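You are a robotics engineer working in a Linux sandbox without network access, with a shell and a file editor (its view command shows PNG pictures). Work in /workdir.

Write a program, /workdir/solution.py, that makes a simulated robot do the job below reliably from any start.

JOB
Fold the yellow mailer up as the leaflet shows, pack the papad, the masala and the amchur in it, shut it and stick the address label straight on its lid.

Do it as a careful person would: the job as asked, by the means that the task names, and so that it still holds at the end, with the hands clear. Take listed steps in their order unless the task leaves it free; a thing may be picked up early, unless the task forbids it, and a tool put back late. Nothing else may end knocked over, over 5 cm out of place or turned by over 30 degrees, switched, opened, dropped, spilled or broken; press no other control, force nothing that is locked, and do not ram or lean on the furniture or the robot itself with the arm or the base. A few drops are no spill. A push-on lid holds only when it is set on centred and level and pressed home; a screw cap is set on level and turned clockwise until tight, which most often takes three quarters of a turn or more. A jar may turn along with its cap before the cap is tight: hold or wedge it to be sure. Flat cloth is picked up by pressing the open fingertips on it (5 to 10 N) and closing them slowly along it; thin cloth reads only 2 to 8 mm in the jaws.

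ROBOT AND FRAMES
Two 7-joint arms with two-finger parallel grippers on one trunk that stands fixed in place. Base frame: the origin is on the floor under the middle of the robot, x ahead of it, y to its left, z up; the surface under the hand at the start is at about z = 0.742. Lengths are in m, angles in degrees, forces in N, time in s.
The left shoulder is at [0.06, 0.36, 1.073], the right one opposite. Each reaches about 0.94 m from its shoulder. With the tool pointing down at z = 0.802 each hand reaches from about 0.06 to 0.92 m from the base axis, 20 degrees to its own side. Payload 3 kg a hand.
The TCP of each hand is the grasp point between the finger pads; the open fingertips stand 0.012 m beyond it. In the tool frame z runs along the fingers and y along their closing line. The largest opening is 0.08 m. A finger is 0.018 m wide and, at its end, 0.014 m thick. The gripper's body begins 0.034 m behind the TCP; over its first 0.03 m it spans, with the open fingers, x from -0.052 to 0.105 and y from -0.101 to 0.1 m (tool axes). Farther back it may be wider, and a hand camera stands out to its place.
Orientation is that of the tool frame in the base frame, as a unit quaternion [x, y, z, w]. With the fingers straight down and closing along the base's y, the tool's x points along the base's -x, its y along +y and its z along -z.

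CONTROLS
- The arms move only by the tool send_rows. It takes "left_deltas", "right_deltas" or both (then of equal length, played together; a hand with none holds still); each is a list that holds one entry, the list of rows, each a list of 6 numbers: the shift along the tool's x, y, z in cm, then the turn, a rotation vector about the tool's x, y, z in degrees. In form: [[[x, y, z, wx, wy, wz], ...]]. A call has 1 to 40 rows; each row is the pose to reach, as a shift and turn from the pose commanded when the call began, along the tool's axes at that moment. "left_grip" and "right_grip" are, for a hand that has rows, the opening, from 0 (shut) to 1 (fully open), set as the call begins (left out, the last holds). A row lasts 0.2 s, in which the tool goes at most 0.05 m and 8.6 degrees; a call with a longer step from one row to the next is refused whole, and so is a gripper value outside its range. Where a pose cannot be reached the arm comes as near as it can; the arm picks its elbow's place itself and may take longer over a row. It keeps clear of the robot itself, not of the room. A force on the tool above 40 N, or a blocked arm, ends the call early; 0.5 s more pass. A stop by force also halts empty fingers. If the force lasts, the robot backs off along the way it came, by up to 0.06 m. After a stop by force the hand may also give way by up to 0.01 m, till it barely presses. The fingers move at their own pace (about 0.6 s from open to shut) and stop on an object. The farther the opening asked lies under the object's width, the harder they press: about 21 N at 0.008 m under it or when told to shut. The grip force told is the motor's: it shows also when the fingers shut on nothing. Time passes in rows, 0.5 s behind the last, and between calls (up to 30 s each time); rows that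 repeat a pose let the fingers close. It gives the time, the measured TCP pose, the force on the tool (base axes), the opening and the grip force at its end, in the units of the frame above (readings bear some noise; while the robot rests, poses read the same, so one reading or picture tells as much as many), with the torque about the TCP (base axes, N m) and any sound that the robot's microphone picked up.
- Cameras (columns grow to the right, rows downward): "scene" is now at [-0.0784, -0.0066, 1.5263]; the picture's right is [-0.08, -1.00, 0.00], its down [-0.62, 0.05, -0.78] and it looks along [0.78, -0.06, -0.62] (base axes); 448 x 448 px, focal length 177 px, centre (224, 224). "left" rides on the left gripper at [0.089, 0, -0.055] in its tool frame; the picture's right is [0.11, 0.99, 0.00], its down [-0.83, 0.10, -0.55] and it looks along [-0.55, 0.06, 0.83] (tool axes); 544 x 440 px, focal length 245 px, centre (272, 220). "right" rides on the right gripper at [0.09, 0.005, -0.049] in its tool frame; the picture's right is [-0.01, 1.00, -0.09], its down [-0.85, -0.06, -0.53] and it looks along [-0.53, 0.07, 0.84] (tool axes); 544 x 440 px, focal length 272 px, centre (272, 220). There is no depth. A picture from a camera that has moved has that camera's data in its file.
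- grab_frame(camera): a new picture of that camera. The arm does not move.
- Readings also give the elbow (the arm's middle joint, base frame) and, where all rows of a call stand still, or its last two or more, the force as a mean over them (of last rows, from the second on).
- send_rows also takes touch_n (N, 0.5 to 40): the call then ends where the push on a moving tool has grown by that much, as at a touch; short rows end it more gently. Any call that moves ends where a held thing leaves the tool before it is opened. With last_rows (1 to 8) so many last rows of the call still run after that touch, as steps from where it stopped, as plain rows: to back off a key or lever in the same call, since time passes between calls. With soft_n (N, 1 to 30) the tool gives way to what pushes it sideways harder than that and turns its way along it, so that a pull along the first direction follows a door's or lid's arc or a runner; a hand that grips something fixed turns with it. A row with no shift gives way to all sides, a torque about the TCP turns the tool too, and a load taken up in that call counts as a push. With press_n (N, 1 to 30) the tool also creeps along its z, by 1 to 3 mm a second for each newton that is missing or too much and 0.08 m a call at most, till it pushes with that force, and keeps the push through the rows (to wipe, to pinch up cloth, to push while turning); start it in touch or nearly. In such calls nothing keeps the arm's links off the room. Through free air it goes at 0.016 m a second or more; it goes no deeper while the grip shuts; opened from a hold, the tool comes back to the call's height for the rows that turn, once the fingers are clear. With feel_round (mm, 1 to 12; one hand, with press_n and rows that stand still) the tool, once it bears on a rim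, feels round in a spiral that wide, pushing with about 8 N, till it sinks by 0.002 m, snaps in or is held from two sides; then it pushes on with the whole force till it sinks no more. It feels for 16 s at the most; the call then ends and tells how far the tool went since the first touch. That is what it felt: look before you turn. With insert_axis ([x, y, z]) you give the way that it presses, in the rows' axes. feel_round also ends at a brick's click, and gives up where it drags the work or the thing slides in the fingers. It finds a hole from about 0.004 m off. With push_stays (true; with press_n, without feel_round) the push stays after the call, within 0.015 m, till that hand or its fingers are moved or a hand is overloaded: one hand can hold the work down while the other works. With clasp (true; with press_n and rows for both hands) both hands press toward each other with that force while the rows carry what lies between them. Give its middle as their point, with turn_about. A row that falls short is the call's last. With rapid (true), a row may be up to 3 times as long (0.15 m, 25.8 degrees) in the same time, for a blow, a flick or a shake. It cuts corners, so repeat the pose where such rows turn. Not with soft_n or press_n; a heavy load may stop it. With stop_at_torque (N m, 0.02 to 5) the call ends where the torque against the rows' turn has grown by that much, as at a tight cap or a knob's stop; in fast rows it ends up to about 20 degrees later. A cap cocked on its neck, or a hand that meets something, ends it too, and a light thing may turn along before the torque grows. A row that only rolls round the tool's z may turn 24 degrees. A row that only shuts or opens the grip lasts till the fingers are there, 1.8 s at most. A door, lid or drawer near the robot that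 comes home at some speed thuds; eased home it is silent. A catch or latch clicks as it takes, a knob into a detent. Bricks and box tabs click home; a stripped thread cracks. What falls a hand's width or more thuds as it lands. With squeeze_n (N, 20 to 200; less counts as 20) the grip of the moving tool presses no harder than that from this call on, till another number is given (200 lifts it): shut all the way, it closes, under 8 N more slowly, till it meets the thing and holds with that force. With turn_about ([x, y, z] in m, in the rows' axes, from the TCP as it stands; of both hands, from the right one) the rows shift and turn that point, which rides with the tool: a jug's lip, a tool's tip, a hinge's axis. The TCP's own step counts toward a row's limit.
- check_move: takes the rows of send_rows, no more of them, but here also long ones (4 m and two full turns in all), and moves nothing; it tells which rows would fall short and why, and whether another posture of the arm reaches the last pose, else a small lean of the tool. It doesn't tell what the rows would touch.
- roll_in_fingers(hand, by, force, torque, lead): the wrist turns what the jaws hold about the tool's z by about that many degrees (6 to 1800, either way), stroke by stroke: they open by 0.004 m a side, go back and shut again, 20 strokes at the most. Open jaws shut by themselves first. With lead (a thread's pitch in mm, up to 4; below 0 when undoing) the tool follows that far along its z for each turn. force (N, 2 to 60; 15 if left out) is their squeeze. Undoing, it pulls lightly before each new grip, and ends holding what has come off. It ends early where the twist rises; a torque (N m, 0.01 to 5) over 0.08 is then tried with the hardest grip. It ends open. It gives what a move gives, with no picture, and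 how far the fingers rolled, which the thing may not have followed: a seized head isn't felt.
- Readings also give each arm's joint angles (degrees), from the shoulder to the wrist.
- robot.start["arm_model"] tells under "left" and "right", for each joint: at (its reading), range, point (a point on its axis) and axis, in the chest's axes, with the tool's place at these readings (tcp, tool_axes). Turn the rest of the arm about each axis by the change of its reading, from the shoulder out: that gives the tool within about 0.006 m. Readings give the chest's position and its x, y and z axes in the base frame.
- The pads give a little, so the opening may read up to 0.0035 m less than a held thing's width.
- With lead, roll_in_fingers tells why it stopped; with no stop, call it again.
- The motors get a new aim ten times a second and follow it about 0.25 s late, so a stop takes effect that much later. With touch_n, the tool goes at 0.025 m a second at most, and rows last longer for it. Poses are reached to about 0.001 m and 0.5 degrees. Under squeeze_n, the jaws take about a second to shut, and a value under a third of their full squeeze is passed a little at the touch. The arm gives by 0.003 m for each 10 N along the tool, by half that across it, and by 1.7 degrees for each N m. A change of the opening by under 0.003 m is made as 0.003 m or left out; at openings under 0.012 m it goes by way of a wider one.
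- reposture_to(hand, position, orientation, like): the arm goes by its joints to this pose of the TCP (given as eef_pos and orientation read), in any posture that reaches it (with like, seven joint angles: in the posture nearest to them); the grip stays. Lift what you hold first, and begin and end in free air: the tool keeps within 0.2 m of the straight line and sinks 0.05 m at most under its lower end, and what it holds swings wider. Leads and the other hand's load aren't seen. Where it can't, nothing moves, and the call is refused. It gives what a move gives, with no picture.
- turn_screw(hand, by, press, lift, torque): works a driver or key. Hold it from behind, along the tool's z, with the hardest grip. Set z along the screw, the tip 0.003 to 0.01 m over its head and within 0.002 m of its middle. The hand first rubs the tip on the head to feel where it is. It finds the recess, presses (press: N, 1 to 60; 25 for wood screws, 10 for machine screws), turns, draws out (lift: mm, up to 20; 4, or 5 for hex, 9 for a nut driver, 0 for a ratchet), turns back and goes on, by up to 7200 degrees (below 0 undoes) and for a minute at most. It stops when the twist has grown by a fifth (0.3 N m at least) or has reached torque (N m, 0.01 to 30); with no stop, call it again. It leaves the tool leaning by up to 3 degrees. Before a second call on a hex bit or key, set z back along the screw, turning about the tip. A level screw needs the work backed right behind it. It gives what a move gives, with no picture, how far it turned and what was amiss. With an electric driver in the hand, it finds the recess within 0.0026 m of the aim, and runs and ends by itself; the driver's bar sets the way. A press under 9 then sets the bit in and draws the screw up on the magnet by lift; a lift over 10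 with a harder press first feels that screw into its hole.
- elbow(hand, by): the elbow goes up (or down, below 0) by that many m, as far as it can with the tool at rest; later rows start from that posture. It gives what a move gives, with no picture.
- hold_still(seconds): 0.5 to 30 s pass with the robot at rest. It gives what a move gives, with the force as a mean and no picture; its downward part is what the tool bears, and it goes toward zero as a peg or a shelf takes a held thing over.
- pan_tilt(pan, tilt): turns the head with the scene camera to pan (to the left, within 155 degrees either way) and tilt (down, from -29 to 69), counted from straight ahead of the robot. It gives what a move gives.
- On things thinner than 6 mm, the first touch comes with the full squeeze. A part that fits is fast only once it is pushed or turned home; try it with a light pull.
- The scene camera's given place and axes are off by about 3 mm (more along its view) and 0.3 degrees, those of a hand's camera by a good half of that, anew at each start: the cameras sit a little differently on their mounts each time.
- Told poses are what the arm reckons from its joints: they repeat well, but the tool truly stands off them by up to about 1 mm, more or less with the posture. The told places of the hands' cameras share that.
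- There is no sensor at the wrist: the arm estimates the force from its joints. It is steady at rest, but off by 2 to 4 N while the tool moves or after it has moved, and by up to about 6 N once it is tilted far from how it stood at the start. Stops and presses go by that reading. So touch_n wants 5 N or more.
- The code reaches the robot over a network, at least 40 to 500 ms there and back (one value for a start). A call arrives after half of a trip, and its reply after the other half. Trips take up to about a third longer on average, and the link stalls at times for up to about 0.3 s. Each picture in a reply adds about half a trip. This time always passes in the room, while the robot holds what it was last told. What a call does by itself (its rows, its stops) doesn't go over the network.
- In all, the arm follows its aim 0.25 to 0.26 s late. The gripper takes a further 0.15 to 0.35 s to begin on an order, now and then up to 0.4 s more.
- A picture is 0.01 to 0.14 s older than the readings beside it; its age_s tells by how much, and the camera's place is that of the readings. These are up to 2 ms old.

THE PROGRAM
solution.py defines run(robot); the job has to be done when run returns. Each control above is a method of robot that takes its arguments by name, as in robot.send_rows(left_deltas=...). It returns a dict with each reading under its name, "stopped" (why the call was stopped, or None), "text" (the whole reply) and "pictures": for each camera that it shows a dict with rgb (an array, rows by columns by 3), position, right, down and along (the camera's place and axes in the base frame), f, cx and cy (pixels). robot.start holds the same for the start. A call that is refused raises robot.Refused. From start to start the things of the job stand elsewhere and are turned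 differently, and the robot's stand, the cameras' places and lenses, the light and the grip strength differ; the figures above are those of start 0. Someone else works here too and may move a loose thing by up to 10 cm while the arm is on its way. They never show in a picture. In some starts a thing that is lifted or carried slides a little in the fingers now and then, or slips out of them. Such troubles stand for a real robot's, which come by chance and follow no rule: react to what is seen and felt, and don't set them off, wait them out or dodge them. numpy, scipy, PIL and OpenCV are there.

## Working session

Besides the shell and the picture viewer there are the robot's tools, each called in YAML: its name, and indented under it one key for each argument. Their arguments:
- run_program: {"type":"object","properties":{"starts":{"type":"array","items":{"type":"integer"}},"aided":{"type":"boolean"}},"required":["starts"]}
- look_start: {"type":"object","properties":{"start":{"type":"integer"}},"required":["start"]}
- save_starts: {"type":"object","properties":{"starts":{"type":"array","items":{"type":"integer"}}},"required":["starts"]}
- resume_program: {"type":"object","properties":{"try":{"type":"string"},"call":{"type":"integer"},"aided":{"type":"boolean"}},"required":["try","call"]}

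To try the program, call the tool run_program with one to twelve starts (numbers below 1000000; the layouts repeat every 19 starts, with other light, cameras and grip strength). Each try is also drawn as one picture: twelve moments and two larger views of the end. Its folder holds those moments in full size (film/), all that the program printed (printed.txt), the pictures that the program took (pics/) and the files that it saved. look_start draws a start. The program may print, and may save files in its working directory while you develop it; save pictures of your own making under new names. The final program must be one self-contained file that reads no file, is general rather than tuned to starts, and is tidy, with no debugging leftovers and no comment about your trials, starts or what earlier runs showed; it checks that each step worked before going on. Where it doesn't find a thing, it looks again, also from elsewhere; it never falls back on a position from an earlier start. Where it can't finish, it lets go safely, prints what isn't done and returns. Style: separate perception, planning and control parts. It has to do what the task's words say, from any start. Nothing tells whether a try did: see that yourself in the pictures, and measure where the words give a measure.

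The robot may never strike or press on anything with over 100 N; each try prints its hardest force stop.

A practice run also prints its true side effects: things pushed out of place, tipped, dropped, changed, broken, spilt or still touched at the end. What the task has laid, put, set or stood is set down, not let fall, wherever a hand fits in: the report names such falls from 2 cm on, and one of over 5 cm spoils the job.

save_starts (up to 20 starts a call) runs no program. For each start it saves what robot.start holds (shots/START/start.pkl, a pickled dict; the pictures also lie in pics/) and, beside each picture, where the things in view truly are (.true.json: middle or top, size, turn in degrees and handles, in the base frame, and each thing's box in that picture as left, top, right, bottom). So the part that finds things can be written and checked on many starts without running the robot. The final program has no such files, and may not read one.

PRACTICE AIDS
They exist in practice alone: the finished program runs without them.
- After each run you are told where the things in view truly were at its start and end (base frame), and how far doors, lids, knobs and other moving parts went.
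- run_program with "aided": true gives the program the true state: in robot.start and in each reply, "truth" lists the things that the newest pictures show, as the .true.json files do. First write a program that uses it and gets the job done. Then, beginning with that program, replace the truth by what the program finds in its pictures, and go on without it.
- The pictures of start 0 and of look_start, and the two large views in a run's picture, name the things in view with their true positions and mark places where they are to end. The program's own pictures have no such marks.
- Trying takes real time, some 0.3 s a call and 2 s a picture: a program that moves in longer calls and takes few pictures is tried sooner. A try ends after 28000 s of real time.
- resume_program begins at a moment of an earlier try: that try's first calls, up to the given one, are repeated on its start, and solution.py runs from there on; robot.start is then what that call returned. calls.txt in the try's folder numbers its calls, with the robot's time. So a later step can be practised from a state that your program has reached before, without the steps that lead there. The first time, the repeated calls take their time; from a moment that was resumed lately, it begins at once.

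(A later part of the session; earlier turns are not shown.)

run_program:
  starts: [4,29,41,7,32,34,28,21,36,22,38,30]
  aided: true

```text
start 4: the program ran to its end; ended at 906 s after 418 calls; force stops 2, the hardest at 51 N; side effects: none; picture: runs/073_start4/film.png
truly, at the start (base frame, m): yellow mailer middle [0.449, -0.037, 0.738], turned -79.0 degrees; papad middle [0.577, 0.329, 0.745], turned -80.0 degrees; yellow mailer inside top [0.454, -0.036, 0.739], turned -79.0 degrees; masala middle [0.659, 0.22, 0.747], turned -43.0 degrees; amchur middle [0.477, 0.308, 0.747], turned 34.0 degrees; address label middle [0.526, -0.348, 0.812], turned -70.0 degrees; yellow mailer right outer wall middle [0.474, -0.163, 0.738], turned to -0.0 degrees (shut 90.0, open 0.0); yellow mailer right back ear middle [0.555, -0.135, 0.738], turned to 0.0 degrees (shut 90.0, open 0.0); yellow mailer right wall top middle [0.481, -0.198, 0.738], turned to -0.0 degrees (shut 90.0, open 0.0); yellow mailer right inner wall middle [0.487, -0.232, 0.738], turned to -0.0 degrees (shut 90.0, open 0.0); yellow mailer back wall middle [0.534, -0.02, 0.738], turned to -0.0 degrees (shut 90.0, open 0.0); yellow mailer right front ear middle [0.389, -0.168, 0.738], turned to -0.0 degrees (shut 90.0, open 0.0); yellow mailer right lid wing middle [0.639, -0.111, 0.738], turned to 0.0 degrees (shut 90.0, open 0.0); label feeder middle [0.569, -0.333, 0.774], turned -70.0 degrees; yellow mailer front wall middle [0.365, -0.053, 0.738], turned to -0.0 degrees (shut 90.0, open 0.0); yellow mailer lid middle [0.617, -0.004, 0.738], turned to -0.0 degrees (shut 90.0, open 0.0)
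truly, at the end (base frame, m): yellow mailer middle [0.572, 0.101, 0.738], turned -70.0 degrees; papad middle [0.653, 0.43, 0.745], turned -33.0 degrees; yellow mailer inside top [0.576, 0.103, 0.739], turned -70.0 degrees; masala middle [0.708, 0.306, 0.747], turned -33.0 degrees; amchur middle [0.512, 0.433, 0.747], turned 56.0 degrees; address label middle [0.526, -0.348, 0.812], turned -70.0 degrees; yellow mailer right lid wing middle [0.66, 0.017, 0.855], turned to 0.0 degrees (shut 90.0, open 0.0); yellow mailer left lid wing middle [0.586, 0.222, 0.855], turned to -0.3 degrees (shut 90.0, open 0.0); yellow mailer right inner wall middle [0.617, -0.025, 0.823], turned to 40.3 degrees (shut 90.0, open 0.0); yellow mailer tuck flap middle [0.622, 0.119, 0.936], turned to -0.0 degrees (shut 90.0, open 0.0); yellow mailer right wall top middle [0.619, -0.03, 0.79], turned to 13.2 degrees (shut 90.0, open 0.0); yellow mailer left wall top middle [0.54, 0.189, 0.802], turned to 79.8 degrees (shut 90.0, open 0.0); yellow mailer lid middle [0.623, 0.12, 0.855], turned to 3.0 degrees (shut 90.0, open 0.0); yellow mailer left outer wall middle [0.539, 0.192, 0.77], turned to 89.6 degrees (shut 90.0, open 0.0); yellow mailer left inner wall middle [0.541, 0.185, 0.772], turned to 99.4 degrees (shut 90.0, open 0.0); yellow mailer right front ear middle [0.575, 0.002, 0.768], turned to 87.3 degrees (shut 90.0, open 0.0)
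truly, parts that move: yellow mailer right outer wall turns from 90 (shut) to 0 (open) degrees: -0 at the start, -1 to 90.4 on the way, 50 at the end; yellow mailer right back ear turns from 90 (shut) to 0 (open) degrees: 0 at the start, -6.7 to 135.7 on the way, 84.9 at the end; yellow mailer right wall top turns from 90 (shut) to 0 (open) degrees: -0 at the start, -0.1 to 30.3 on the way, 13.2 at the end; yellow mailer right inner wall turns from 90 (shut) to 0 (open) degrees: -0 at the start, -0 to 74.8 on the way, 40.3 at the end; yellow mailer back wall turns from 90 (shut) to 0 (open) degrees: -0 at the start, -0 to 88.3 on the way, 88.3 at the end; yellow mailer right front ear turns from 90 (shut) to 0 (open) degrees: -0 at the start, -12.3 to 140.9 on the way, 87.3 at the end; yellow mailer right lid wing turns from 90 (shut) to 0 (open) degrees: 0 at the start, 0 to 0 on the way, 0 at the end; yellow mailer front wall turns from 90 (shut) to 0 (open) degrees: -0 at the start, -0 to 140.8 on the way, 91.2 at the end

start 29: the program ran to its end; ended at 1080 s after 578 calls; force stops 0; side effects: none; picture: runs/073_start29/film.png
truly, at the start (base frame, m): yellow mailer middle [0.453, -0.186, 0.732], turned -55.0 degrees; papad middle [0.606, 0.092, 0.739], turned 74.0 degrees; yellow mailer inside top [0.457, -0.184, 0.734], turned -55.0 degrees; masala middle [0.515, 0.133, 0.741], turned -119.0 degrees; amchur middle [0.669, 0.17, 0.741], turned 61.0 degrees; address label middle [0.511, -0.513, 0.806], turned -90.0 degrees; yellow mailer right wall top middle [0.539, -0.308, 0.732], turned to -0.0 degrees (shut 90.0, open 0.0); yellow mailer right inner wall middle [0.558, -0.335, 0.732], turned to -0.0 degrees (shut 90.0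, open 0.0); yellow mailer right outer wall middle [0.52, -0.28, 0.732], turned to -0.0 degrees (shut 90.0, open 0.0); yellow mailer right front ear middle [0.446, -0.32, 0.732], turned to -0.0 degrees (shut 90.0, open 0.0); yellow mailer left lid wing middle [0.536, -0.011, 0.732], turned to 0.0 degrees (shut 90.0, open 0.0); label feeder middle [0.556, -0.514, 0.768], turned -90.0 degrees; yellow mailer right back ear middle [0.582, -0.224, 0.732], turned to 0.0 degrees (shut 90.0, open 0.0); yellow mailer front wall middle [0.384, -0.235, 0.732], turned to 0.0 degrees (shut 90.0, open 0.0); yellow mailer left back ear middle [0.461, -0.052, 0.732], turned to 0.0 degrees (shut 90.0, open 0.0); yellow mailer tuck flap middle [0.656, -0.043, 0.732], turned to -0.0 degrees (shut 90.0, open 0.0)
truly, at the end (base frame, m): address label middle [0.492, -0.08, 0.792], turned -76.0 degrees; yellow mailer right wall top middle [0.508, -0.138, 0.793], turned to 93.6 degrees (shut 90.0, open 0.0); yellow mailer left wall top middle [0.464, 0.019, 0.793], turned to 84.1 degrees (shut 90.0, open 0.0); yellow mailer right lid wing middle [0.507, -0.13, 0.768], turned to 92.0 degrees (shut 90.0, open 0.0); yellow mailer right outer wall middle [0.509, -0.142, 0.763], turned to 89.6 degrees (shut 90.0, open 0.0); yellow mailer left lid wing middle [0.468, 0.01, 0.768], turned to 93.5 degrees (shut 90.0, open 0.0); yellow mailer left outer wall middle [0.464, 0.023, 0.763], turned to 89.6 degrees (shut 90.0, open 0.0); yellow mailer left inner wall middle [0.465, 0.016, 0.764], turned to 95.2 degrees (shut 90.0, open 0.0); yellow mailer right inner wall middle [0.507, -0.135, 0.763], turned to 85.7 degrees (shut 90.0, open 0.0); yellow mailer lid middle [0.487, -0.059, 0.791],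 turned to 91.5 degrees (shut 90.0, open 0.0); yellow mailer front wall middle [0.433, -0.074, 0.762], turned to 89.4 degrees (shut 90.0, open 0.0); yellow mailer tuck flap middle [0.436, -0.073, 0.762], turned to 88.1 degrees (shut 90.0, open 0.0); yellow mailer back wall middle [0.538, -0.045, 0.763], turned to 91.0 degrees (shut 90.0, open 0.0); label feeder middle [0.556, -0.513, 0.768], turned -91.0 degrees; mailer leaflet middle [0.846, -0.229, 0.864], turned -102.0 degrees
truly, parts that move: yellow mailer right wall top turns from 90 (shut) to 0 (open) degrees: -0 at the start, -0.2 to 99.2 on the way, 93.6 at the end; yellow mailer right inner wall turns from 90 (shut) to 0 (open) degrees: -0 at the start, -0 to 110.6 on the way, 85.7 at the end; yellow mailer right outer wall turns from 90 (shut) to 0 (open) degrees: -0 at the start, -0.6 to 90.4 on the way, 89.6 at the end; yellow mailer right front ear turns from 90 (shut) to 0 (open) degrees: -0 at the start, -13.4 to 139.4 on the way, 89.5 at the end; yellow mailer left lid wing turns from 90 (shut) to 0 (open) degrees: 0 at the start, -1.4 to 157.6 on the way, 93.5 at the end; yellow mailer right back ear turns from 90 (shut) to 0 (open) degrees: 0 at the start, -6.3 to 138.5 on the way, 89.5 at the end; yellow mailer front wall turns from 90 (shut) to 0 (open) degrees: 0 at the start, 0 to 141.2 on the way, 89.4 at the end; yellow mailer left back ear turns from 90 (shut) to 0 (open) degrees: 0 at the start, -6.3 to 136.2 on the way, 89.5 at the end

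start 41: the program ran to its end; ended at 1072 s after 516 calls; force stops 1, the hardest at 40 N; side effects: none; picture: runs/073_start41/film.png
truly, at the start (base frame, m): yellow mailer middle [0.543, 0.049, 0.739], turned -89.0 degrees; papad middle [0.458, 0.416, 0.747], turned 4.0 degrees; yellow mailer inside top [0.547, 0.049, 0.74], turned -89.0 degrees; masala middle [0.639, 0.458, 0.747], turned 0.0 degrees; amchur middle [0.612, 0.359, 0.747], turned 178.0 degrees; address label middle [0.703, -0.347, 0.813], turned -51.0 degrees; label feeder middle [0.738, -0.319, 0.775], turned -51.0 degrees; yellow mailer right back ear middle [0.624, -0.058, 0.739], turned to 0.0 degrees (shut 90.0, open 0.0); yellow mailer right lid wing middle [0.705, -0.046, 0.739], turned to 0.0 degrees (shut 90.0, open 0.0); yellow mailer right inner wall middle [0.546, -0.129, 0.739], turned to -0.0 degrees (shut 90.0, open 0.0); yellow mailer right wall top middle [0.546, -0.098, 0.739], turned to -0.0 degrees (shut 90.0, open 0.0); yellow mailer right outer wall middle [0.545, -0.067, 0.739], turned to -0.0 degrees (shut 90.0, open 0.0); yellow mailer left inner wall middle [0.54, 0.227, 0.739], turned to -0.0 degrees (shut 90.0, open 0.0); yellow mailer back wall middle [0.624, 0.05, 0.739], turned to -0.0 degrees (shut 90.0, open 0.0); yellow mailer lid middle [0.703, 0.052, 0.739], turned to -0.0 degrees (shut 90.0, open 0.0); yellow mailer right front ear middle [0.466, -0.06, 0.739], turned to -0.0 degrees (shut 90.0, open 0.0)
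truly, at the end (base frame, m): address label middle [0.521, 0.033, 0.794], turned -81.0 degrees; yellow mailer left wall top middle [0.506, 0.138, 0.795], turned to 80.1 degrees (shut 90.0, open 0.0); yellow mailer right wall top middle [0.53, -0.031, 0.795], turned to 89.5 degrees (shut 90.0, open 0.0); yellow mailer left lid wing middle [0.508, 0.13, 0.772], turned to 90.2 degrees (shut 90.0, open 0.0); yellow mailer right lid wing middle [0.53, -0.023, 0.772], turned to 90.0 degrees (shut 90.0, open 0.0); yellow mailer left outer wall middle [0.506, 0.141, 0.767], turned to 89.6 degrees (shut 90.0, open 0.0); yellow mailer right outer wall middle [0.531, -0.035, 0.767], turned to 89.5 degrees (shut 90.0, open 0.0); yellow mailer left inner wall middle [0.507, 0.134, 0.769], turned to 99.0 degrees (shut 90.0, open 0.0); yellow mailer right inner wall middle [0.53, -0.028, 0.768], turned to 89.7 degrees (shut 90.0, open 0.0); yellow mailer lid middle [0.519, 0.053, 0.792], turned to 91.5 degrees (shut 90.0, open 0.0); yellow mailer front wall middle [0.465, 0.046, 0.766], turned to 89.4 degrees (shut 90.0, open 0.0); yellow mailer tuck flap middle [0.468, 0.046, 0.766], turned to 88.0 degrees (shut 90.0, open 0.0); yellow mailer back wall middle [0.57, 0.061, 0.767], turned to 91.1 degrees (shut 90.0, open 0.0); label feeder middle [0.738, -0.319, 0.775], turned -51.0 degrees
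truly, parts that move: yellow mailer right back ear turns from 90 (shut) to 0 (open) degrees: 0 at the start, -6.7 to 137.1 on the way, 89.4 at the end; yellow mailer right lid wing turns from 90 (shut) to 0 (open) degrees: 0 at the start, 0 to 153.9 on the way, 90 at the end; yellow mailer right inner wall turns from 90 (shut) to 0 (open) degrees: -0 at the start, -0 to 110.8 on the way, 89.7 at the end; yellow mailer right wall top turns from 90 (shut) to 0 (open) degrees: -0 at the start, -0.2 to 89.6 on the way, 89.5 at the end; yellow mailer right outer wall turns from 90 (shut) to 0 (open) degrees: -0 at the start, -1.5 to 90.4 on the way, 89.5 at the end; yellow mailer left inner wall turns from 90 (shut) to 0 (open) degrees: -0 at the start, -0 to 130.3 on the way, 99 at the end; yellow mailer back wall turns from 90 (shut) to 0 (open) degrees: -0 at the start, -0 to 91.4 on the way, 91.1 at the end; yellow mailer lid turns from 90 (shut) to 0 (open) degrees: -0 at the start, -0 to 91.5 on the way, 91.5 at the end

start 7: the program ran to its end; ended at 1061 s after 552 calls; force stops 0; side effects: none; picture: runs/073_start7/film.png
truly, at the start (base frame, m): yellow mailer middle [0.618, -0.073, 0.737], turned -139.0 degrees; papad middle [0.833, 0.246, 0.745], turned -178.0 degrees; yellow mailer inside top [0.621, -0.077, 0.738], turned -139.0 degrees; masala middle [0.527, 0.329, 0.745], turned -19.0 degrees; amchur middle [0.623, 0.155, 0.745], turned -63.0 degrees; address label middle [0.811, -0.42, 0.811], turned -82.0 degrees; yellow mailer left front ear middle [0.639, 0.059, 0.737], turned to -0.0 degrees (shut 90.0, open 0.0); yellow mailer right inner wall middle [0.482, -0.193, 0.737], turned to 0.0 degrees (shut 90.0, open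 0.0); yellow mailer right wall top middle [0.507, -0.171, 0.737], turned to 0.0 degrees (shut 90.0, open 0.0); yellow mailer right back ear middle [0.597, -0.206, 0.737], turned to 0.0 degrees (shut 90.0, open 0.0); yellow mailer right outer wall middle [0.533, -0.148, 0.737], turned to -0.0 degrees (shut 90.0, open 0.0); yellow mailer right lid wing middle [0.662, -0.266, 0.737], turned to -0.0 degrees (shut 90.0, open 0.0); yellow mailer front wall middle [0.56, -0.008, 0.737], turned to -0.0 degrees (shut 90.0, open 0.0); yellow mailer right front ear middle [0.483, -0.077, 0.737], turned to -0.0 degrees (shut 90.0, open 0.0); yellow mailer left inner wall middle [0.754, 0.046, 0.737], turned to 0.0 degrees (shut 90.0, open 0.0); yellow mailer back wall middle [0.676, -0.139, 0.737], turned to 0.0 degrees (shut 90.0, open 0.0)
truly, at the end (base frame, m): address label middle [0.533, -0.054, 0.798], turned -72.0 degrees; yellow mailer left wall top middle [0.498, 0.039, 0.799], turned to 82.7 degrees (shut 90.0, open 0.0); yellow mailer right wall top middle [0.55, -0.111, 0.799], turned to 83.2 degrees (shut 90.0, open 0.0); yellow mailer left lid wing middle [0.502, 0.03, 0.774], turned to 93.2 degrees (shut 90.0, open 0.0); yellow mailer left outer wall middle [0.496, 0.042, 0.768], turned to 89.6 degrees (shut 90.0, open 0.0); yellow mailer right lid wing middle [0.547, -0.101, 0.774], turned to 92.7 degrees (shut 90.0, open 0.0); yellow mailer right outer wall middle [0.551, -0.114, 0.768], turned to 89.6 degrees (shut 90.0, open 0.0); yellow mailer left inner wall middle [0.499, 0.035, 0.769], turned to 96.6 degrees (shut 90.0, open 0.0); yellow mailer right inner wall middle [0.548, -0.107, 0.769], turned to 96.1 degrees (shut 90.0, open 0.0); yellow mailer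 lid middle [0.524, -0.036, 0.796], turned to 91.4 degrees (shut 90.0, open 0.0); yellow mailer front wall middle [0.47, -0.055, 0.767], turned to 89.4 degrees (shut 90.0, open 0.0); yellow mailer tuck flap middle [0.473, -0.054, 0.767], turned to 88.2 degrees (shut 90.0, open 0.0); yellow mailer back wall middle [0.577, -0.017, 0.768], turned to 91.0 degrees (shut 90.0, open 0.0); label feeder middle [0.856, -0.414, 0.773], turned -82.0 degrees
truly, parts that move: yellow mailer left front ear turns from 90 (shut) to 0 (open) degrees: -0 at the start, -13.1 to 139.2 on the way, 89.5 at the end; yellow mailer right inner wall turns from 90 (shut) to 0 (open) degrees: 0 at the start, 0 to 133.6 on the way, 96.1 at the end; yellow mailer right wall top turns from 90 (shut) to 0 (open) degrees: 0 at the start, -0.2 to 83.3 on the way, 83.2 at the end; yellow mailer right back ear turns from 90 (shut) to 0 (open) degrees: 0 at the start, -5.7 to 137.2 on the way, 89.5 at the end; yellow mailer right outer wall turns from 90 (shut) to 0 (open) degrees: -0 at the start, -1 to 90.5 on the way, 89.6 at the end; yellow mailer right lid wing turns from 90 (shut) to 0 (open) degrees: -0 at the start, -0 to 156.4 on the way, 92.7 at the end; yellow mailer front wall turns from 90 (shut) to 0 (open) degrees: -0 at the start, -0 to 141.1 on the way, 89.4 at the end; yellow mailer right front ear turns from 90 (shut) to 0 (open) degrees: -0 at the start, -13.1 to 138.2 on the way, 89.5 at the end

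start 32: the program did not end by itself; ended at 47 s after 25 calls; force stops 0; side effects: none; picture: runs/073_start32/film.png
truly, at the start (base frame, m): yellow mailer middle [0.721, -0.013, 0.733], turned 64.0 degrees; papad middle [0.802, 0.337, 0.741], turned 59.0 degrees; yellow mailer inside top [0.717, -0.012, 0.735], turned 64.0 degrees; masala middle [0.71, 0.343, 0.742], turned -147.0 degrees; amchur middle [0.718, 0.251, 0.742], turned -22.0 degrees; address label middle [0.636, -0.282, 0.807], turned -111.0 degrees; yellow mailer left lid wing middle [0.537, -0.03, 0.733], turned to 0.0 degrees (shut 90.0, open 0.0); yellow mailer left back ear middle [0.605, -0.074, 0.733], turned to 0.0 degrees (shut 90.0, open 0.0); yellow mailer right lid wing middle [0.618, 0.14, 0.733], turned to 0.0 degrees (shut 90.0, open 0.0); yellow mailer left inner wall middle [0.646, -0.17, 0.733], turned to 0.0 degrees (shut 90.0, open 0.0); yellow mailer left wall top middle [0.659, -0.143, 0.733], turned to -0.0 degrees (shut 90.0, open 0.0); yellow mailer left outer wall middle [0.672, -0.116, 0.733], turned to -0.0 degrees (shut 90.0, open 0.0); yellow mailer tuck flap middle [0.511, 0.087, 0.733], turned to -0.0 degrees (shut 90.0, open 0.0); yellow mailer lid middle [0.578, 0.055, 0.733], turned to -0.0 degrees (shut 90.0, open 0.0); yellow mailer back wall middle [0.649, 0.021, 0.733], turned to -0.0 degrees (shut 90.0, open 0.0); label feeder middle [0.678, -0.298, 0.769], turned -111.0 degrees
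truly, at the end (base frame, m): yellow mailer middle [0.721, -0.013, 0.733], turned 64.0 degrees; papad middle [0.802, 0.337, 0.741], turned 59.0 degrees; yellow mailer inside top [0.718, -0.011, 0.735], turned 64.0 degrees; masala middle [0.71, 0.343, 0.742], turned -147.0 degrees; amchur middle [0.718, 0.251, 0.742], turned -22.0 degrees; address label middle [0.636, -0.282, 0.807], turned -111.0 degrees; label feeder middle [0.678, -0.298, 0.769], turned -111.0 degrees; yellow mailer left inner wall middle [0.646, -0.17, 0.733], turned to -0.0 degrees (shut 90.0, open 0.0); yellow mailer left wall top middle [0.659, -0.143, 0.733], turned to -0.0 degrees (shut 90.0, open 0.0); yellow mailer right lid wing middle [0.619, 0.14, 0.733], turned to 0.0 degrees (shut 90.0, open 0.0); yellow mailer left outer wall middle [0.673, -0.115, 0.733], turned to 0.0 degrees (shut 90.0, open 0.0); yellow mailer left front ear middle [0.747, -0.142, 0.733], turned to 0.0 degrees (shut 90.0, open 0.0); yellow mailer right back ear middle [0.696, 0.115, 0.733], turned to 0.0 degrees (shut 90.0, open 0.0); yellow mailer left back ear middle [0.605, -0.074, 0.733], turned to 0.0 degrees (shut 90.0, open 0.0); yellow mailer tuck flap middle [0.511, 0.087, 0.733], turned to -0.0 degrees (shut 90.0, open 0.0); yellow mailer right inner wall middle [0.796, 0.144, 0.733], turned to -0.0 degrees (shut 90.0, open 0.0)
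truly, parts that move: yellow mailer left lid wing turns from 90 (shut) to 0 (open) degrees: 0 at the start, 0 to 0 on the way, 0 at the end; yellow mailer left back ear turns from 90 (shut) to 0 (open) degrees: 0 at the start, 0 to 0 on the way, 0 at the end; yellow mailer right lid wing turns from 90 (shut) to 0 (open) degrees: 0 at the start, 0 to 0 on the way, 0 at the end; yellow mailer left inner wall turns from 90 (shut) to 0 (open) degrees: 0 at the start, 0 to 0 on the way, -0 at the end; yellow mailer left wall top turns from 90 (shut) to 0 (open) degrees: -0 at the start, -0 to -0 on the way, -0 at the end; yellow mailer left outer wall turns from 90 (shut) to 0 (open) degrees: -0 at the start, -0 to -0 on the way, 0 at the end; yellow mailer tuck flap turns from 90 (shut) to 0 (open) degrees: -0 at the start, -0 to -0 on the way, -0 at the end; yellow mailer lid turns from 90 (shut) to 0 (open) degrees: -0 at the start, -0 to -0 on the way, -0 at the end

start 34: the program ran to its end; ended at 924 s after 511 calls; force stops 0; side effects: none; picture: runs/073_start34/film.png
truly, at the start (base frame, m): yellow mailer middle [0.492, -0.24, 0.749], turned 34.0 degrees; papad middle [0.432, 0.181, 0.757], turned 159.0 degrees; yellow mailer inside top [0.489, -0.236, 0.751], turned 34.0 degrees; masala middle [0.62, 0.139, 0.757], turned -125.0 degrees; amchur middle [0.61, 0.037, 0.758], turned -157.0 degrees; address label middle [0.507, -0.499, 0.823], turned -143.0 degrees; label feeder middle [0.535, -0.535, 0.785], turned -143.0 degrees; yellow mailer left front ear middle [0.443, -0.369, 0.749], turned to -0.0 degrees (shut 90.0, open 0.0); yellow mailer front wall middle [0.537, -0.306, 0.749], turned to 0.0 degrees (shut 90.0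, open 0.0); yellow mailer left outer wall middle [0.393, -0.307, 0.749], turned to -0.0 degrees (shut 90.0, open 0.0); yellow mailer left wall top middle [0.369, -0.324, 0.749], turned to -0.0 degrees (shut 90.0, open 0.0); yellow mailer left inner wall middle [0.345, -0.34, 0.749], turned to 0.0 degrees (shut 90.0, open 0.0); yellow mailer right lid wing middle [0.485, -0.052, 0.749], turned to 0.0 degrees (shut 90.0, open 0.0); yellow mailer right front ear middle [0.629, -0.241, 0.749], turned to -0.0 degrees (shut 90.0, open 0.0); yellow mailer right back ear middle [0.54, -0.111, 0.749], turned to 0.0 degrees (shut 90.0, open 0.0); yellow mailer left back ear middle [0.354, -0.239, 0.749], turned to 0.0 degrees (shut 90.0, open 0.0)
truly, at the end (base frame, m): yellow mailer middle [0.455, -0.038, 0.749], turned -65.0 degrees; papad middle [0.481, -0.082, 0.76], turned -155.0 degrees; yellow mailer inside top [0.459, -0.037, 0.751], turned -65.0 degrees; masala middle [0.441, -0.003, 0.76], turned -155.0 degrees; amchur middle [0.437, 0.227, 0.758], turned 179.0 degrees; address label middle [0.507, -0.499, 0.823], turned -143.0 degrees; yellow mailer left lid wing middle [0.458, 0.074, 0.854], turned to -1.3 degrees (shut 90.0, open 0.0); yellow mailer tuck flap middle [0.495, -0.02, 0.929], turned to 0.7 degrees (shut 90.0, open 0.0); yellow mailer right lid wing middle [0.542, -0.109, 0.854], turned to 0.1 degrees (shut 90.0, open 0.0); yellow mailer left wall top middle [0.417, 0.043, 0.802], turned to 83.9 degrees (shut 90.0, open 0.0); yellow mailer right wall top middle [0.492, -0.12, 0.802], turned to 94.2 degrees (shut 90.0, open 0.0); yellow mailer lid middle [0.5, -0.018, 0.854], turned to 3.1 degrees (shut 90.0, open 0.0); yellow mailer left outer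 wall middle [0.416, 0.046, 0.776], turned to 89.5 degrees (shut 90.0, open 0.0); yellow mailer left inner wall middle [0.419, 0.04, 0.777], turned to 95.2 degrees (shut 90.0, open 0.0); yellow mailer right outer wall middle [0.494, -0.123, 0.776], turned to 89.5 degrees (shut 90.0, open 0.0); yellow mailer right inner wall middle [0.491, -0.116, 0.776], turned to 85.0 degrees (shut 90.0, open 0.0)
truly, parts that move: yellow mailer left front ear turns from 90 (shut) to 0 (open) degrees: -0 at the start, -12 to 138.8 on the way, 89.5 at the end; yellow mailer front wall turns from 90 (shut) to 0 (open) degrees: 0 at the start, 0 to 140.3 on the way, 90.4 at the end; yellow mailer left outer wall turns from 90 (shut) to 0 (open) degrees: -0 at the start, -0 to 90.6 on the way, 89.5 at the end; yellow mailer left wall top turns from 90 (shut) to 0 (open) degrees: -0 at the start, -0.1 to 84.1 on the way, 83.9 at the end; yellow mailer left inner wall turns from 90 (shut) to 0 (open) degrees: 0 at the start, 0 to 131.1 on the way, 95.2 at the end; yellow mailer right lid wing turns from 90 (shut) to 0 (open) degrees: 0 at the start, 0 to 0.1 on the way, 0.1 at the end; yellow mailer right front ear turns from 90 (shut) to 0 (open) degrees: -0 at the start, -12 to 139.2 on the way, 89.5 at the end; yellow mailer right back ear turns from 90 (shut) to 0 (open) degrees: 0 at the start, -6.8 to 136.7 on the way, 89.5 at the end

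start 28: the program did not end by itself; ended at 50 s after 26 calls; force stops 0; side effects: none; picture: runs/073_start28/film.png
truly, at the start (base frame, m): yellow mailer middle [0.451, -0.283, 0.737], turned -119.0 degrees; papad middle [0.514, 0.102, 0.744], turned 157.0 degrees; yellow mailer inside top [0.455, -0.285, 0.738], turned -119.0 degrees; masala middle [0.525, -0.001, 0.745], turned -111.0 degrees; amchur middle [0.764, -0.08, 0.746], turned 90.0 degrees; address label middle [0.633, -0.643, 0.811], turned -130.0 degrees; yellow mailer right lid wing middle [0.553, -0.446, 0.737], turned to 0.0 degrees (shut 90.0, open 0.0); yellow mailer right back ear middle [0.474, -0.414, 0.737], turned to 0.0 degrees (shut 90.0, open 0.0); yellow mailer lid middle [0.598, -0.363, 0.737], turned to -0.0 degrees (shut 90.0, open 0.0); yellow mailer right wall top middle [0.381, -0.412, 0.737], turned to -0.0 degrees (shut 90.0, open 0.0); yellow mailer right outer wall middle [0.397, -0.383, 0.737], turned to -0.0 degrees (shut 90.0, open 0.0); yellow mailer back wall middle [0.525, -0.323, 0.737], turned to -0.0 degrees (shut 90.0, open 0.0); yellow mailer right inner wall middle [0.365, -0.44, 0.737], turned to -0.0 degrees (shut 90.0, open 0.0); yellow mailer tuck flap middle [0.667, -0.4, 0.737], turned to -0.0 degrees (shut 90.0, open 0.0); yellow mailer left inner wall middle [0.538, -0.125, 0.737], turned to -0.0 degrees (shut 90.0, open 0.0); label feeder middle [0.668, -0.672, 0.773], turned -130.0 degrees
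truly, at the end (base frame, m): yellow mailer middle [0.451, -0.283, 0.737], turned -119.0 degrees; papad middle [0.514, 0.102, 0.744], turned 157.0 degrees; yellow mailer inside top [0.455, -0.285, 0.739], turned -119.0 degrees; masala middle [0.525, -0.001, 0.745], turned -111.0 degrees; amchur middle [0.764, -0.08, 0.746], turned 90.0 degrees; address label middle [0.633, -0.643, 0.811], turned -130.0 degrees; label feeder middle [0.668, -0.672, 0.773], turned -130.0 degrees; yellow mailer left inner wall middle [0.538, -0.125, 0.737], turned to -0.0 degrees (shut 90.0, open 0.0); yellow mailer left front ear middle [0.429, -0.152, 0.737], turned to -0.0 degrees (shut 90.0, open 0.0); yellow mailer left wall top middle [0.522, -0.153, 0.737], turned to -0.0 degrees (shut 90.0, open 0.0); yellow mailer left outer wall middle [0.506, -0.183, 0.737], turned to 0.0 degrees (shut 90.0, open 0.0); yellow mailer right lid wing middle [0.553, -0.446, 0.737], turned to 0.0 degrees (shut 90.0, open 0.0); yellow mailer right inner wall middle [0.365, -0.44, 0.737], turned to -0.0 degrees (shut 90.0, open 0.0); yellow mailer right back ear middle [0.474, -0.414, 0.737], turned to 0.0 degrees (shut 90.0, open 0.0); yellow mailer right wall top middle [0.381, -0.412, 0.737], turned to -0.0 degrees (shut 90.0, open 0.0); yellow mailer right outer wall middle [0.397, -0.383, 0.737], turned to 0.0 degrees (shut 90.0, open 0.0)
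truly, parts that move: yellow mailer right lid wing turns from 90 (shut) to 0 (open) degrees: 0 at the start, 0 to 0 on the way, 0 at the end; yellow mailer right back ear turns from 90 (shut) to 0 (open) degrees: 0 at the start, 0 to 0 on the way, 0 at the end; yellow mailer lid turns from 90 (shut) to 0 (open) degrees: -0 at the start, -0 to -0 on the way, -0 at the end; yellow mailer right wall top turns from 90 (shut) to 0 (open) degrees: -0 at the start, -0 to -0 on the way, -0 at the end; yellow mailer right outer wall turns from 90 (shut) to 0 (open) degrees: -0 at the start, -0 to -0 on the way, 0 at the end; yellow mailer back wall turns from 90 (shut) to 0 (open) degrees: -0 at the start, -0 to -0 on the way, -0 at the end; yellow mailer right inner wall turns from 90 (shut) to 0 (open) degrees: -0 at the start, -0 to -0 on the way, -0 at the end; yellow mailer tuck flap turns from 90 (shut) to 0 (open) degrees: -0 at the start, -0 to -0 on the way, -0 at the end

start 21: the program ran to its end; ended at 974 s after 545 calls; force stops 0; side effects: none; picture: runs/073_start21/film.png
truly, at the start (base frame, m): yellow mailer middle [0.556, -0.086, 0.736], turned -105.0 degrees; papad middle [0.75, 0.143, 0.743], turned 168.0 degrees; yellow mailer inside top [0.56, -0.087, 0.737], turned -105.0 degrees; masala middle [0.517, 0.314, 0.745], turned 95.0 degrees; amchur middle [0.418, 0.195, 0.744], turned 73.0 degrees; address label middle [0.656, -0.448, 0.81], turned -117.0 degrees; yellow mailer right inner wall middle [0.509, -0.261, 0.736], turned to 0.0 degrees (shut 90.0, open 0.0); yellow mailer right wall top middle [0.516, -0.233, 0.736], turned to -0.0 degrees (shut 90.0, open 0.0); yellow mailer right back ear middle [0.6,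 -0.215, 0.736], turned to 0.0 degrees (shut 90.0, open 0.0); yellow mailer right outer wall middle [0.524, -0.204, 0.736], turned to -0.0 degrees (shut 90.0, open 0.0); yellow mailer right lid wing middle [0.677, -0.225, 0.736], turned to 0.0 degrees (shut 90.0, open 0.0); yellow mailer right front ear middle [0.453, -0.176, 0.736], turned to -0.0 degrees (shut 90.0, open 0.0); yellow mailer back wall middle [0.631, -0.106, 0.736], turned to -0.0 degrees (shut 90.0, open 0.0); yellow mailer lid middle [0.704, -0.126, 0.736], turned to -0.0 degrees (shut 90.0, open 0.0); yellow mailer front wall middle [0.482, -0.066, 0.736], turned to 0.0 degrees (shut 90.0, open 0.0); label feeder middle [0.697, -0.469, 0.772], turned -117.0 degrees
truly, at the end (base frame, m): address label middle [0.551, -0.069, 0.789], turned -75.0 degrees; yellow mailer right wall top middle [0.57, -0.135, 0.789], turned to 94.3 degrees (shut 90.0, open 0.0); yellow mailer left wall top middle [0.521, 0.042, 0.79], turned to 89.0 degrees (shut 90.0, open 0.0); yellow mailer right lid wing middle [0.569, -0.127, 0.768], turned to 89.9 degrees (shut 90.0, open 0.0); yellow mailer right outer wall middle [0.571, -0.138, 0.763], turned to 89.5 degrees (shut 90.0, open 0.0); yellow mailer left lid wing middle [0.525, 0.035, 0.768], turned to 89.8 degrees (shut 90.0, open 0.0); yellow mailer left outer wall middle [0.52, 0.046, 0.763], turned to 89.5 degrees (shut 90.0, open 0.0); yellow mailer right inner wall middle [0.569, -0.132, 0.763], turned to 84.9 degrees (shut 90.0, open 0.0); yellow mailer left inner wall middle [0.522, 0.039, 0.764], turned to 90.2 degrees (shut 90.0, open 0.0); yellow mailer lid middle [0.546, -0.046, 0.787], turned to 91.5 degrees (shut 90.0, open 0.0); yellow mailer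 front wall middle [0.496, -0.06, 0.762], turned to 89.3 degrees (shut 90.0, open 0.0); yellow mailer tuck flap middle [0.499, -0.059, 0.762], turned to 88.0 degrees (shut 90.0, open 0.0); yellow mailer back wall middle [0.594, -0.033, 0.763], turned to 91.2 degrees (shut 90.0, open 0.0); label feeder middle [0.696, -0.469, 0.772], turned -117.0 degrees; mailer leaflet middle [0.933, -0.119, 0.867], turned -82.0 degrees
truly, parts that move: yellow mailer right inner wall turns from 90 (shut) to 0 (open) degrees: 0 at the start, 0 to 109.8 on the way, 84.9 at the end; yellow mailer right wall top turns from 90 (shut) to 0 (open) degrees: -0 at the start, -0.2 to 95.1 on the way, 94.3 at the end; yellow mailer right back ear turns from 90 (shut) to 0 (open) degrees: 0 at the start, -6.7 to 136.3 on the way, 89.4 at the end; yellow mailer right outer wall turns from 90 (shut) to 0 (open) degrees: -0 at the start, -1 to 90.5 on the way, 89.5 at the end; yellow mailer right lid wing turns from 90 (shut) to 0 (open) degrees: 0 at the start, 0 to 151.4 on the way, 89.9 at the end; yellow mailer right front ear turns from 90 (shut) to 0 (open) degrees: -0 at the start, -9.8 to 140.2 on the way, 89.4 at the end; yellow mailer back wall turns from 90 (shut) to 0 (open) degrees: -0 at the start, -0 to 91.4 on the way, 91.2 at the end; yellow mailer lid turns from 90 (shut) to 0 (open) degrees: -0 at the start, -0.9 to 91.5 on the way, 91.5 at the end

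start 36: the program ran to its end; ended at 1076 s after 569 calls; force stops 1, the hardest at 40 N; side effects: none; picture: runs/073_start36/film.png
truly, at the start (base frame, m): yellow mailer middle [0.421, -0.297, 0.748], turned -85.0 degrees; papad middle [0.637, -0.011, 0.756], turned -112.0 degrees; yellow mailer inside top [0.426, -0.297, 0.749], turned -85.0 degrees; masala middle [0.548, -0.099, 0.757], turned 20.0 degrees; amchur middle [0.563, 0.06, 0.757], turned -123.0 degrees; address label middle [0.411, -0.587, 0.822], turned -130.0 degrees; yellow mailer right inner wall middle [0.437, -0.48, 0.748], turned to -0.0 degrees (shut 90.0, open 0.0); yellow mailer right wall top middle [0.435, -0.449, 0.748], turned to -0.0 degrees (shut 90.0, open 0.0); yellow mailer right back ear middle [0.513, -0.402, 0.748], turned to 0.0 degrees (shut 90.0, open 0.0); label feeder middle [0.446, -0.617, 0.784], turned -130.0 degrees; yellow mailer right outer wall middle [0.432, -0.417, 0.748], turned to -0.0 degrees (shut 90.0, open 0.0); yellow mailer right lid wing middle [0.596, -0.384, 0.748], turned to 0.0 degrees (shut 90.0, open 0.0); yellow mailer right front ear middle [0.349, -0.416, 0.748], turned to -0.0 degrees (shut 90.0, open 0.0); yellow mailer left inner wall middle [0.405, -0.114, 0.748], turned to -0.0 degrees (shut 90.0, open 0.0); yellow mailer back wall middle [0.505, -0.29, 0.748], turned to -0.0 degrees (shut 90.0, open 0.0); yellow mailer left wall top middle [0.408, -0.145, 0.748], turned to -0.0 degrees (shut 90.0, open 0.0)
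truly, at the end (base frame, m): address label middle [0.474, -0.05, 0.805], turned -84.0 degrees; yellow mailer left wall top middle [0.463, 0.06, 0.806], turned to 84.3 degrees (shut 90.0, open 0.0); yellow mailer right wall top middle [0.481, -0.117, 0.805], turned to 93.5 degrees (shut 90.0, open 0.0); yellow mailer left lid wing middle [0.465, 0.051, 0.782], turned to 91.0 degrees (shut 90.0, open 0.0); yellow mailer right lid wing middle [0.481, -0.108, 0.782], turned to 89.4 degrees (shut 90.0, open 0.0); yellow mailer left outer wall middle [0.462, 0.063, 0.777], turned to 89.5 degrees (shut 90.0, open 0.0); yellow mailer right outer wall middle [0.481, -0.12, 0.777], turned to 89.5 degrees (shut 90.0, open 0.0); yellow mailer left inner wall middle [0.463, 0.056, 0.778], turned to 94.9 degrees (shut 90.0, open 0.0); yellow mailer right inner wall middle [0.481, -0.113, 0.777], turned to 85.8 degrees (shut 90.0, open 0.0); yellow mailer lid middle [0.472, -0.028, 0.803], turned to 91.4 degrees (shut 90.0, open 0.0); yellow mailer front wall middle [0.416, -0.034, 0.776], turned to 89.4 degrees (shut 90.0, open 0.0); yellow mailer tuck flap middle [0.419, -0.034, 0.775], turned to 88.1 degrees (shut 90.0, open 0.0); yellow mailer back wall middle [0.526, -0.023, 0.777], turned to 91.1 degrees (shut 90.0, open 0.0); mailer leaflet middle [0.817, -0.32, 0.879], turned -102.0 degrees
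truly, parts that move: yellow mailer right inner wall turns from 90 (shut) to 0 (open) degrees: -0 at the start, -0 to 133.1 on the way, 85.8 at the end; yellow mailer right wall top turns from 90 (shut) to 0 (open) degrees: -0 at the start, -0.2 to 94.9 on the way, 93.5 at the end; yellow mailer right back ear turns from 90 (shut) to 0 (open) degrees: 0 at the start, -6.8 to 135.9 on the way, 89.5 at the end; yellow mailer right outer wall turns from 90 (shut) to 0 (open) degrees: -0 at the start, -0.9 to 90.5 on the way, 89.5 at the end; yellow mailer right lid wing turns from 90 (shut) to 0 (open) degrees: 0 at the start, 0 to 154.1 on the way, 89.4 at the end; yellow mailer right front ear turns from 90 (shut) to 0 (open) degrees: -0 at the start, -12 to 138.5 on the way, 89.5 at the end; yellow mailer left inner wall turns from 90 (shut) to 0 (open) degrees: -0 at the start, -0 to 131.1 on the way, 94.9 at the end; yellow mailer back wall turns from 90 (shut) to 0 (open) degrees: -0 at the start, -0 to 91.3 on the way, 91.1 at the end

start 22: the program ran to its end; ended at 1042 s after 541 calls; force stops 0; side effects: none; picture: runs/073_start22/film.png
truly, at the start (base frame, m): yellow mailer middle [0.543, 0.049, 0.739], turned -89.0 degrees; papad middle [0.458, 0.416, 0.747], turned 4.0 degrees; yellow mailer inside top [0.547, 0.049, 0.74], turned -89.0 degrees; masala middle [0.639, 0.458, 0.747], turned 0.0 degrees; amchur middle [0.612, 0.359, 0.747], turned 178.0 degrees; address label middle [0.703, -0.347, 0.813], turned -51.0 degrees; yellow mailer right front ear middle [0.466, -0.06, 0.739], turned to -0.0 degrees (shut 90.0, open 0.0); yellow mailer front wall middle [0.463, 0.048, 0.739], turned to 0.0 degrees (shut 90.0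, open 0.0); yellow mailer right outer wall middle [0.545, -0.067, 0.739], turned to -0.0 degrees (shut 90.0, open 0.0); yellow mailer right wall top middle [0.546, -0.098, 0.739], turned to -0.0 degrees (shut 90.0, open 0.0); yellow mailer right inner wall middle [0.546, -0.129, 0.739], turned to -0.0 degrees (shut 90.0, open 0.0); yellow mailer left front ear middle [0.462, 0.156, 0.739], turned to -0.0 degrees (shut 90.0, open 0.0); yellow mailer right back ear middle [0.624, -0.058, 0.739], turned to 0.0 degrees (shut 90.0, open 0.0); yellow mailer back wall middle [0.624, 0.05, 0.739], turned to -0.0 degrees (shut 90.0, open 0.0); yellow mailer left outer wall middle [0.541, 0.166, 0.739], turned to -0.0 degrees (shut 90.0, open 0.0); yellow mailer left wall top middle [0.541, 0.197, 0.739], turned to -0.0 degrees (shut 90.0, open 0.0)
truly, at the end (base frame, m): address label middle [0.523, 0.037, 0.794], turned -83.0 degrees; yellow mailer left wall top middle [0.508, 0.143, 0.795], turned to 87.2 degrees (shut 90.0, open 0.0); yellow mailer right wall top middle [0.531, -0.026, 0.794], turned to 94.0 degrees (shut 90.0, open 0.0); yellow mailer left lid wing middle [0.51, 0.135, 0.772], turned to 90.5 degrees (shut 90.0, open 0.0); yellow mailer left outer wall middle [0.507, 0.146, 0.767], turned to 89.5 degrees (shut 90.0, open 0.0); yellow mailer right lid wing middle [0.531, -0.017, 0.772], turned to 91.1 degrees (shut 90.0, open 0.0); yellow mailer right outer wall middle [0.531, -0.029, 0.767], turned to 89.5 degrees (shut 90.0, open 0.0); yellow mailer left inner wall middle [0.508, 0.139, 0.768], turned to 92.1 degrees (shut 90.0, open 0.0); yellow mailer right inner wall middle [0.53, -0.022, 0.767], turned to 85.3 degrees (shut 90.0, open 0.0); yellow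 mailer lid middle [0.52, 0.059, 0.792], turned to 91.5 degrees (shut 90.0, open 0.0); yellow mailer front wall middle [0.466, 0.051, 0.766], turned to 89.4 degrees (shut 90.0, open 0.0); yellow mailer tuck flap middle [0.469, 0.052, 0.766], turned to 88.0 degrees (shut 90.0, open 0.0); yellow mailer back wall middle [0.571, 0.066, 0.767], turned to 91.1 degrees (shut 90.0, open 0.0); label feeder middle [0.738, -0.319, 0.775], turned -51.0 degrees
truly, parts that move: yellow mailer right front ear turns from 90 (shut) to 0 (open) degrees: -0 at the start, -10.8 to 138.6 on the way, 89.4 at the end; yellow mailer front wall turns from 90 (shut) to 0 (open) degrees: 0 at the start, 0 to 139.9 on the way, 89.4 at the end; yellow mailer right outer wall turns from 90 (shut) to 0 (open) degrees: -0 at the start, -0.9 to 90.4 on the way, 89.5 at the end; yellow mailer right wall top turns from 90 (shut) to 0 (open) degrees: -0 at the start, -0.2 to 99 on the way, 94 at the end; yellow mailer right inner wall turns from 90 (shut) to 0 (open) degrees: -0 at the start, -0 to 109.6 on the way, 85.3 at the end; yellow mailer left front ear turns from 90 (shut) to 0 (open) degrees: -0 at the start, -10.8 to 140.2 on the way, 89.5 at the end; yellow mailer right back ear turns from 90 (shut) to 0 (open) degrees: 0 at the start, -6.5 to 136.8 on the way, 89.5 at the end; yellow mailer back wall turns from 90 (shut) to 0 (open) degrees: -0 at the start, -0 to 91.4 on the way, 91.1 at the end

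start 38: the program ran to its end; ended at 734 s after 350 calls; force stops 1, the hardest at 50 N; side effects: none; picture: runs/073_start38/film.png
truly, at the start (base frame, m): yellow mailer middle [0.52, -0.26, 0.744], turned -100.0 degrees; papad middle [0.598, 0.066, 0.751], turned 90.0 degrees; yellow mailer inside top [0.524, -0.261, 0.745], turned -100.0 degrees; masala middle [0.573, 0.168, 0.752], turned -62.0 degrees; amchur middle [0.802, -0.16, 0.753], turned -111.0 degrees; address label middle [0.692, -0.547, 0.818], turned -119.0 degrees; yellow mailer right outer wall middle [0.497, -0.384, 0.744], turned to -0.0 degrees (shut 90.0, open 0.0); yellow mailer right front ear middle [0.418, -0.358, 0.744], turned to -0.0 degrees (shut 90.0, open 0.0); yellow mailer right wall top middle [0.491, -0.418, 0.744], turned to -0.0 degrees (shut 90.0, open 0.0); yellow mailer right inner wall middle [0.485, -0.452, 0.744], turned to -0.0 degrees (shut 90.0, open 0.0); yellow mailer left inner wall middle [0.555, -0.069, 0.744], turned to -0.0 degrees (shut 90.0, open 0.0); yellow mailer right back ear middle [0.58, -0.387, 0.744], turned to 0.0 degrees (shut 90.0, open 0.0); yellow mailer front wall middle [0.438, -0.245, 0.744], turned to -0.0 degrees (shut 90.0, open 0.0); yellow mailer left wall top middle [0.549, -0.102, 0.744], turned to -0.0 degrees (shut 90.0, open 0.0); yellow mailer back wall middle [0.603, -0.275, 0.744], turned to -0.0 degrees (shut 90.0, open 0.0); yellow mailer left outer wall middle [0.543, -0.136, 0.744], turned to -0.0 degrees (shut 90.0, open 0.0)
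truly, at the end (base frame, m): yellow mailer middle [0.593, -0.108, 0.744], turned -65.0 degrees; papad middle [0.703, 0.166, 0.751], turned 172.0 degrees; yellow mailer inside top [0.597, -0.107, 0.745], turned -65.0 degrees; masala middle [0.835, 0.147, 0.752], turned -8.0 degrees; amchur middle [0.838, -0.355, 0.753], turned 172.0 degrees; address label middle [0.692, -0.547, 0.818], turned -119.0 degrees; yellow mailer right lid wing middle [0.703, -0.175, 0.857], turned to 0.0 degrees (shut 90.0, open 0.0); yellow mailer left inner wall middle [0.539, 0.01, 0.823], turned to 38.5 degrees (shut 90.0, open 0.0); yellow mailer left lid wing middle [0.614, 0.018, 0.856], turned to -1.3 degrees (shut 90.0, open 0.0); yellow mailer tuck flap middle [0.668, -0.074, 0.934], turned to -0.0 degrees (shut 90.0, open 0.0); yellow mailer left wall top middle [0.535, 0.019, 0.792], turned to 26.8 degrees (shut 90.0, open 0.0); yellow mailer right front ear middle [0.603, -0.208, 0.776], turned to 81.6 degrees (shut 90.0, open 0.0); yellow mailer left front ear middle [0.523, -0.036, 0.776], turned to 81.3 degrees (shut 90.0, open 0.0); yellow mailer lid middle [0.658, -0.078, 0.856], turned to 3.1 degrees (shut 90.0, open 0.0); yellow mailer left outer wall middle [0.544, -0.002, 0.766], turned to 45.0 degrees (shut 90.0, open 0.0); yellow mailer right back ear middle [0.666, -0.18, 0.778], turned to 79.6 degrees (shut 90.0, open 0.0)
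truly, parts that move: yellow mailer right outer wall turns from 90 (shut) to 0 (open) degrees: -0 at the start, -1.3 to -0 on the way, 0 at the end; yellow mailer right front ear turns from 90 (shut) to 0 (open) degrees: -0 at the start, -10.6 to 138.7 on the way, 81.6 at the end; yellow mailer right wall top turns from 90 (shut) to 0 (open) degrees: -0 at the start, -0.2 to 0.4 on the way, -0.1 at the end; yellow mailer right inner wall turns from 90 (shut) to 0 (open) degrees: -0 at the start, -0 to 0.6 on the way, 0.1 at the end; yellow mailer left inner wall turns from 90 (shut) to 0 (open) degrees: -0 at the start, -0 to 75.8 on the way, 38.5 at the end; yellow mailer right back ear turns from 90 (shut) to 0 (open) degrees: 0 at the start, -6.9 to 136.5 on the way, 79.6 at the end; yellow mailer front wall turns from 90 (shut) to 0 (open) degrees: -0 at the start, -0 to 140 on the way, 83.5 at the end; yellow mailer left wall top turns from 90 (shut) to 0 (open) degrees: -0 at the start, -0.1 to 45.8 on the way, 26.8 at the end

start 30: the program ran to its end; ended at 1176 s after 629 calls; force stops 0; side effects: none; picture: runs/073_start30/film.png
truly, at the start (base frame, m): yellow mailer middle [0.6, -0.261, 0.74], turned 27.0 degrees; papad middle [0.69, 0.031, 0.748], turned 87.0 degrees; yellow mailer inside top [0.599, -0.257, 0.741], turned 27.0 degrees; masala middle [0.817, 0.105, 0.749], turned -166.0 degrees; amchur middle [0.78, -0.087, 0.748], turned 135.0 degrees; address label middle [0.629, -0.625, 0.814], turned -101.0 degrees; yellow mailer tuck flap middle [0.494, -0.05, 0.74], turned to -0.0 degrees (shut 90.0, open 0.0); yellow mailer left front ear middle [0.541, -0.38, 0.74], turned to -0.0 degrees (shut 90.0, open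 0.0); yellow mailer left inner wall middle [0.442, -0.341, 0.74], turned to -0.0 degrees (shut 90.0, open 0.0); yellow mailer left wall top middle [0.47, -0.327, 0.74], turned to -0.0 degrees (shut 90.0, open 0.0); yellow mailer left outer wall middle [0.497, -0.313, 0.74], turned to -0.0 degrees (shut 90.0, open 0.0); yellow mailer lid middle [0.528, -0.118, 0.74], turned to -0.0 degrees (shut 90.0, open 0.0); yellow mailer right lid wing middle [0.614, -0.074, 0.74], turned to 0.0 degrees (shut 90.0, open 0.0); label feeder middle [0.674, -0.633, 0.776], turned -101.0 degrees; yellow mailer front wall middle [0.637, -0.333, 0.74], turned to 0.0 degrees (shut 90.0, open 0.0); yellow mailer left lid wing middle [0.442, -0.161, 0.74], turned to 0.0 degrees (shut 90.0, open 0.0)
truly, at the end (base frame, m): address label middle [0.593, -0.087, 0.795], turned -83.0 degrees; yellow mailer right wall top middle [0.598, -0.15, 0.795], turned to 93.8 degrees (shut 90.0, open 0.0); yellow mailer left wall top middle [0.578, 0.018, 0.796], turned to 80.2 degrees (shut 90.0, open 0.0); yellow mailer right lid wing middle [0.599, -0.141, 0.773], turned to 91.0 degrees (shut 90.0, open 0.0); yellow mailer right outer wall middle [0.599, -0.153, 0.768], turned to 89.5 degrees (shut 90.0, open 0.0); yellow mailer left lid wing middle [0.581, 0.009, 0.773], turned to 91.3 degrees (shut 90.0, open 0.0); yellow mailer right inner wall middle [0.598, -0.146, 0.768], turned to 85.4 degrees (shut 90.0, open 0.0); yellow mailer left outer wall middle [0.578, 0.021, 0.768], turned to 89.6 degrees (shut 90.0, open 0.0); yellow mailer left inner wall middle [0.579, 0.014, 0.769], turned to 99.0 degrees (shut 90.0, open 0.0); yellow mailer lid middle [0.589, -0.066, 0.793], turned to 91.4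 degrees (shut 90.0, open 0.0); yellow mailer front wall middle [0.535, -0.072, 0.767], turned to 89.4 degrees (shut 90.0, open 0.0); yellow mailer tuck flap middle [0.538, -0.072, 0.767], turned to 88.1 degrees (shut 90.0, open 0.0); yellow mailer back wall middle [0.641, -0.06, 0.768], turned to 90.8 degrees (shut 90.0, open 0.0); mailer leaflet middle [0.933, -0.303, 0.871], turned -99.0 degrees
truly, parts that move: yellow mailer tuck flap turns from 90 (shut) to 0 (open) degrees: -0 at the start, -0 to 125.3 on the way, 88.1 at the end; yellow mailer left front ear turns from 90 (shut) to 0 (open) degrees: -0 at the start, -10.3 to 139 on the way, 89.5 at the end; yellow mailer left inner wall turns from 90 (shut) to 0 (open) degrees: -0 at the start, -0 to 131.6 on the way, 99 at the end; yellow mailer left wall top turns from 90 (shut) to 0 (open) degrees: -0 at the start, -0.1 to 80.3 on the way, 80.2 at the end; yellow mailer left outer wall turns from 90 (shut) to 0 (open) degrees: -0 at the start, -0 to 90.5 on the way, 89.6 at the end; yellow mailer lid turns from 90 (shut) to 0 (open) degrees: -0 at the start, -0 to 91.4 on the way, 91.4 at the end; yellow mailer right lid wing turns from 90 (shut) to 0 (open) degrees: 0 at the start, 0 to 153.6 on the way, 91 at the end; yellow mailer front wall turns from 90 (shut) to 0 (open) degrees: 0 at the start, 0 to 139.7 on the way, 89.4 at the end
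```

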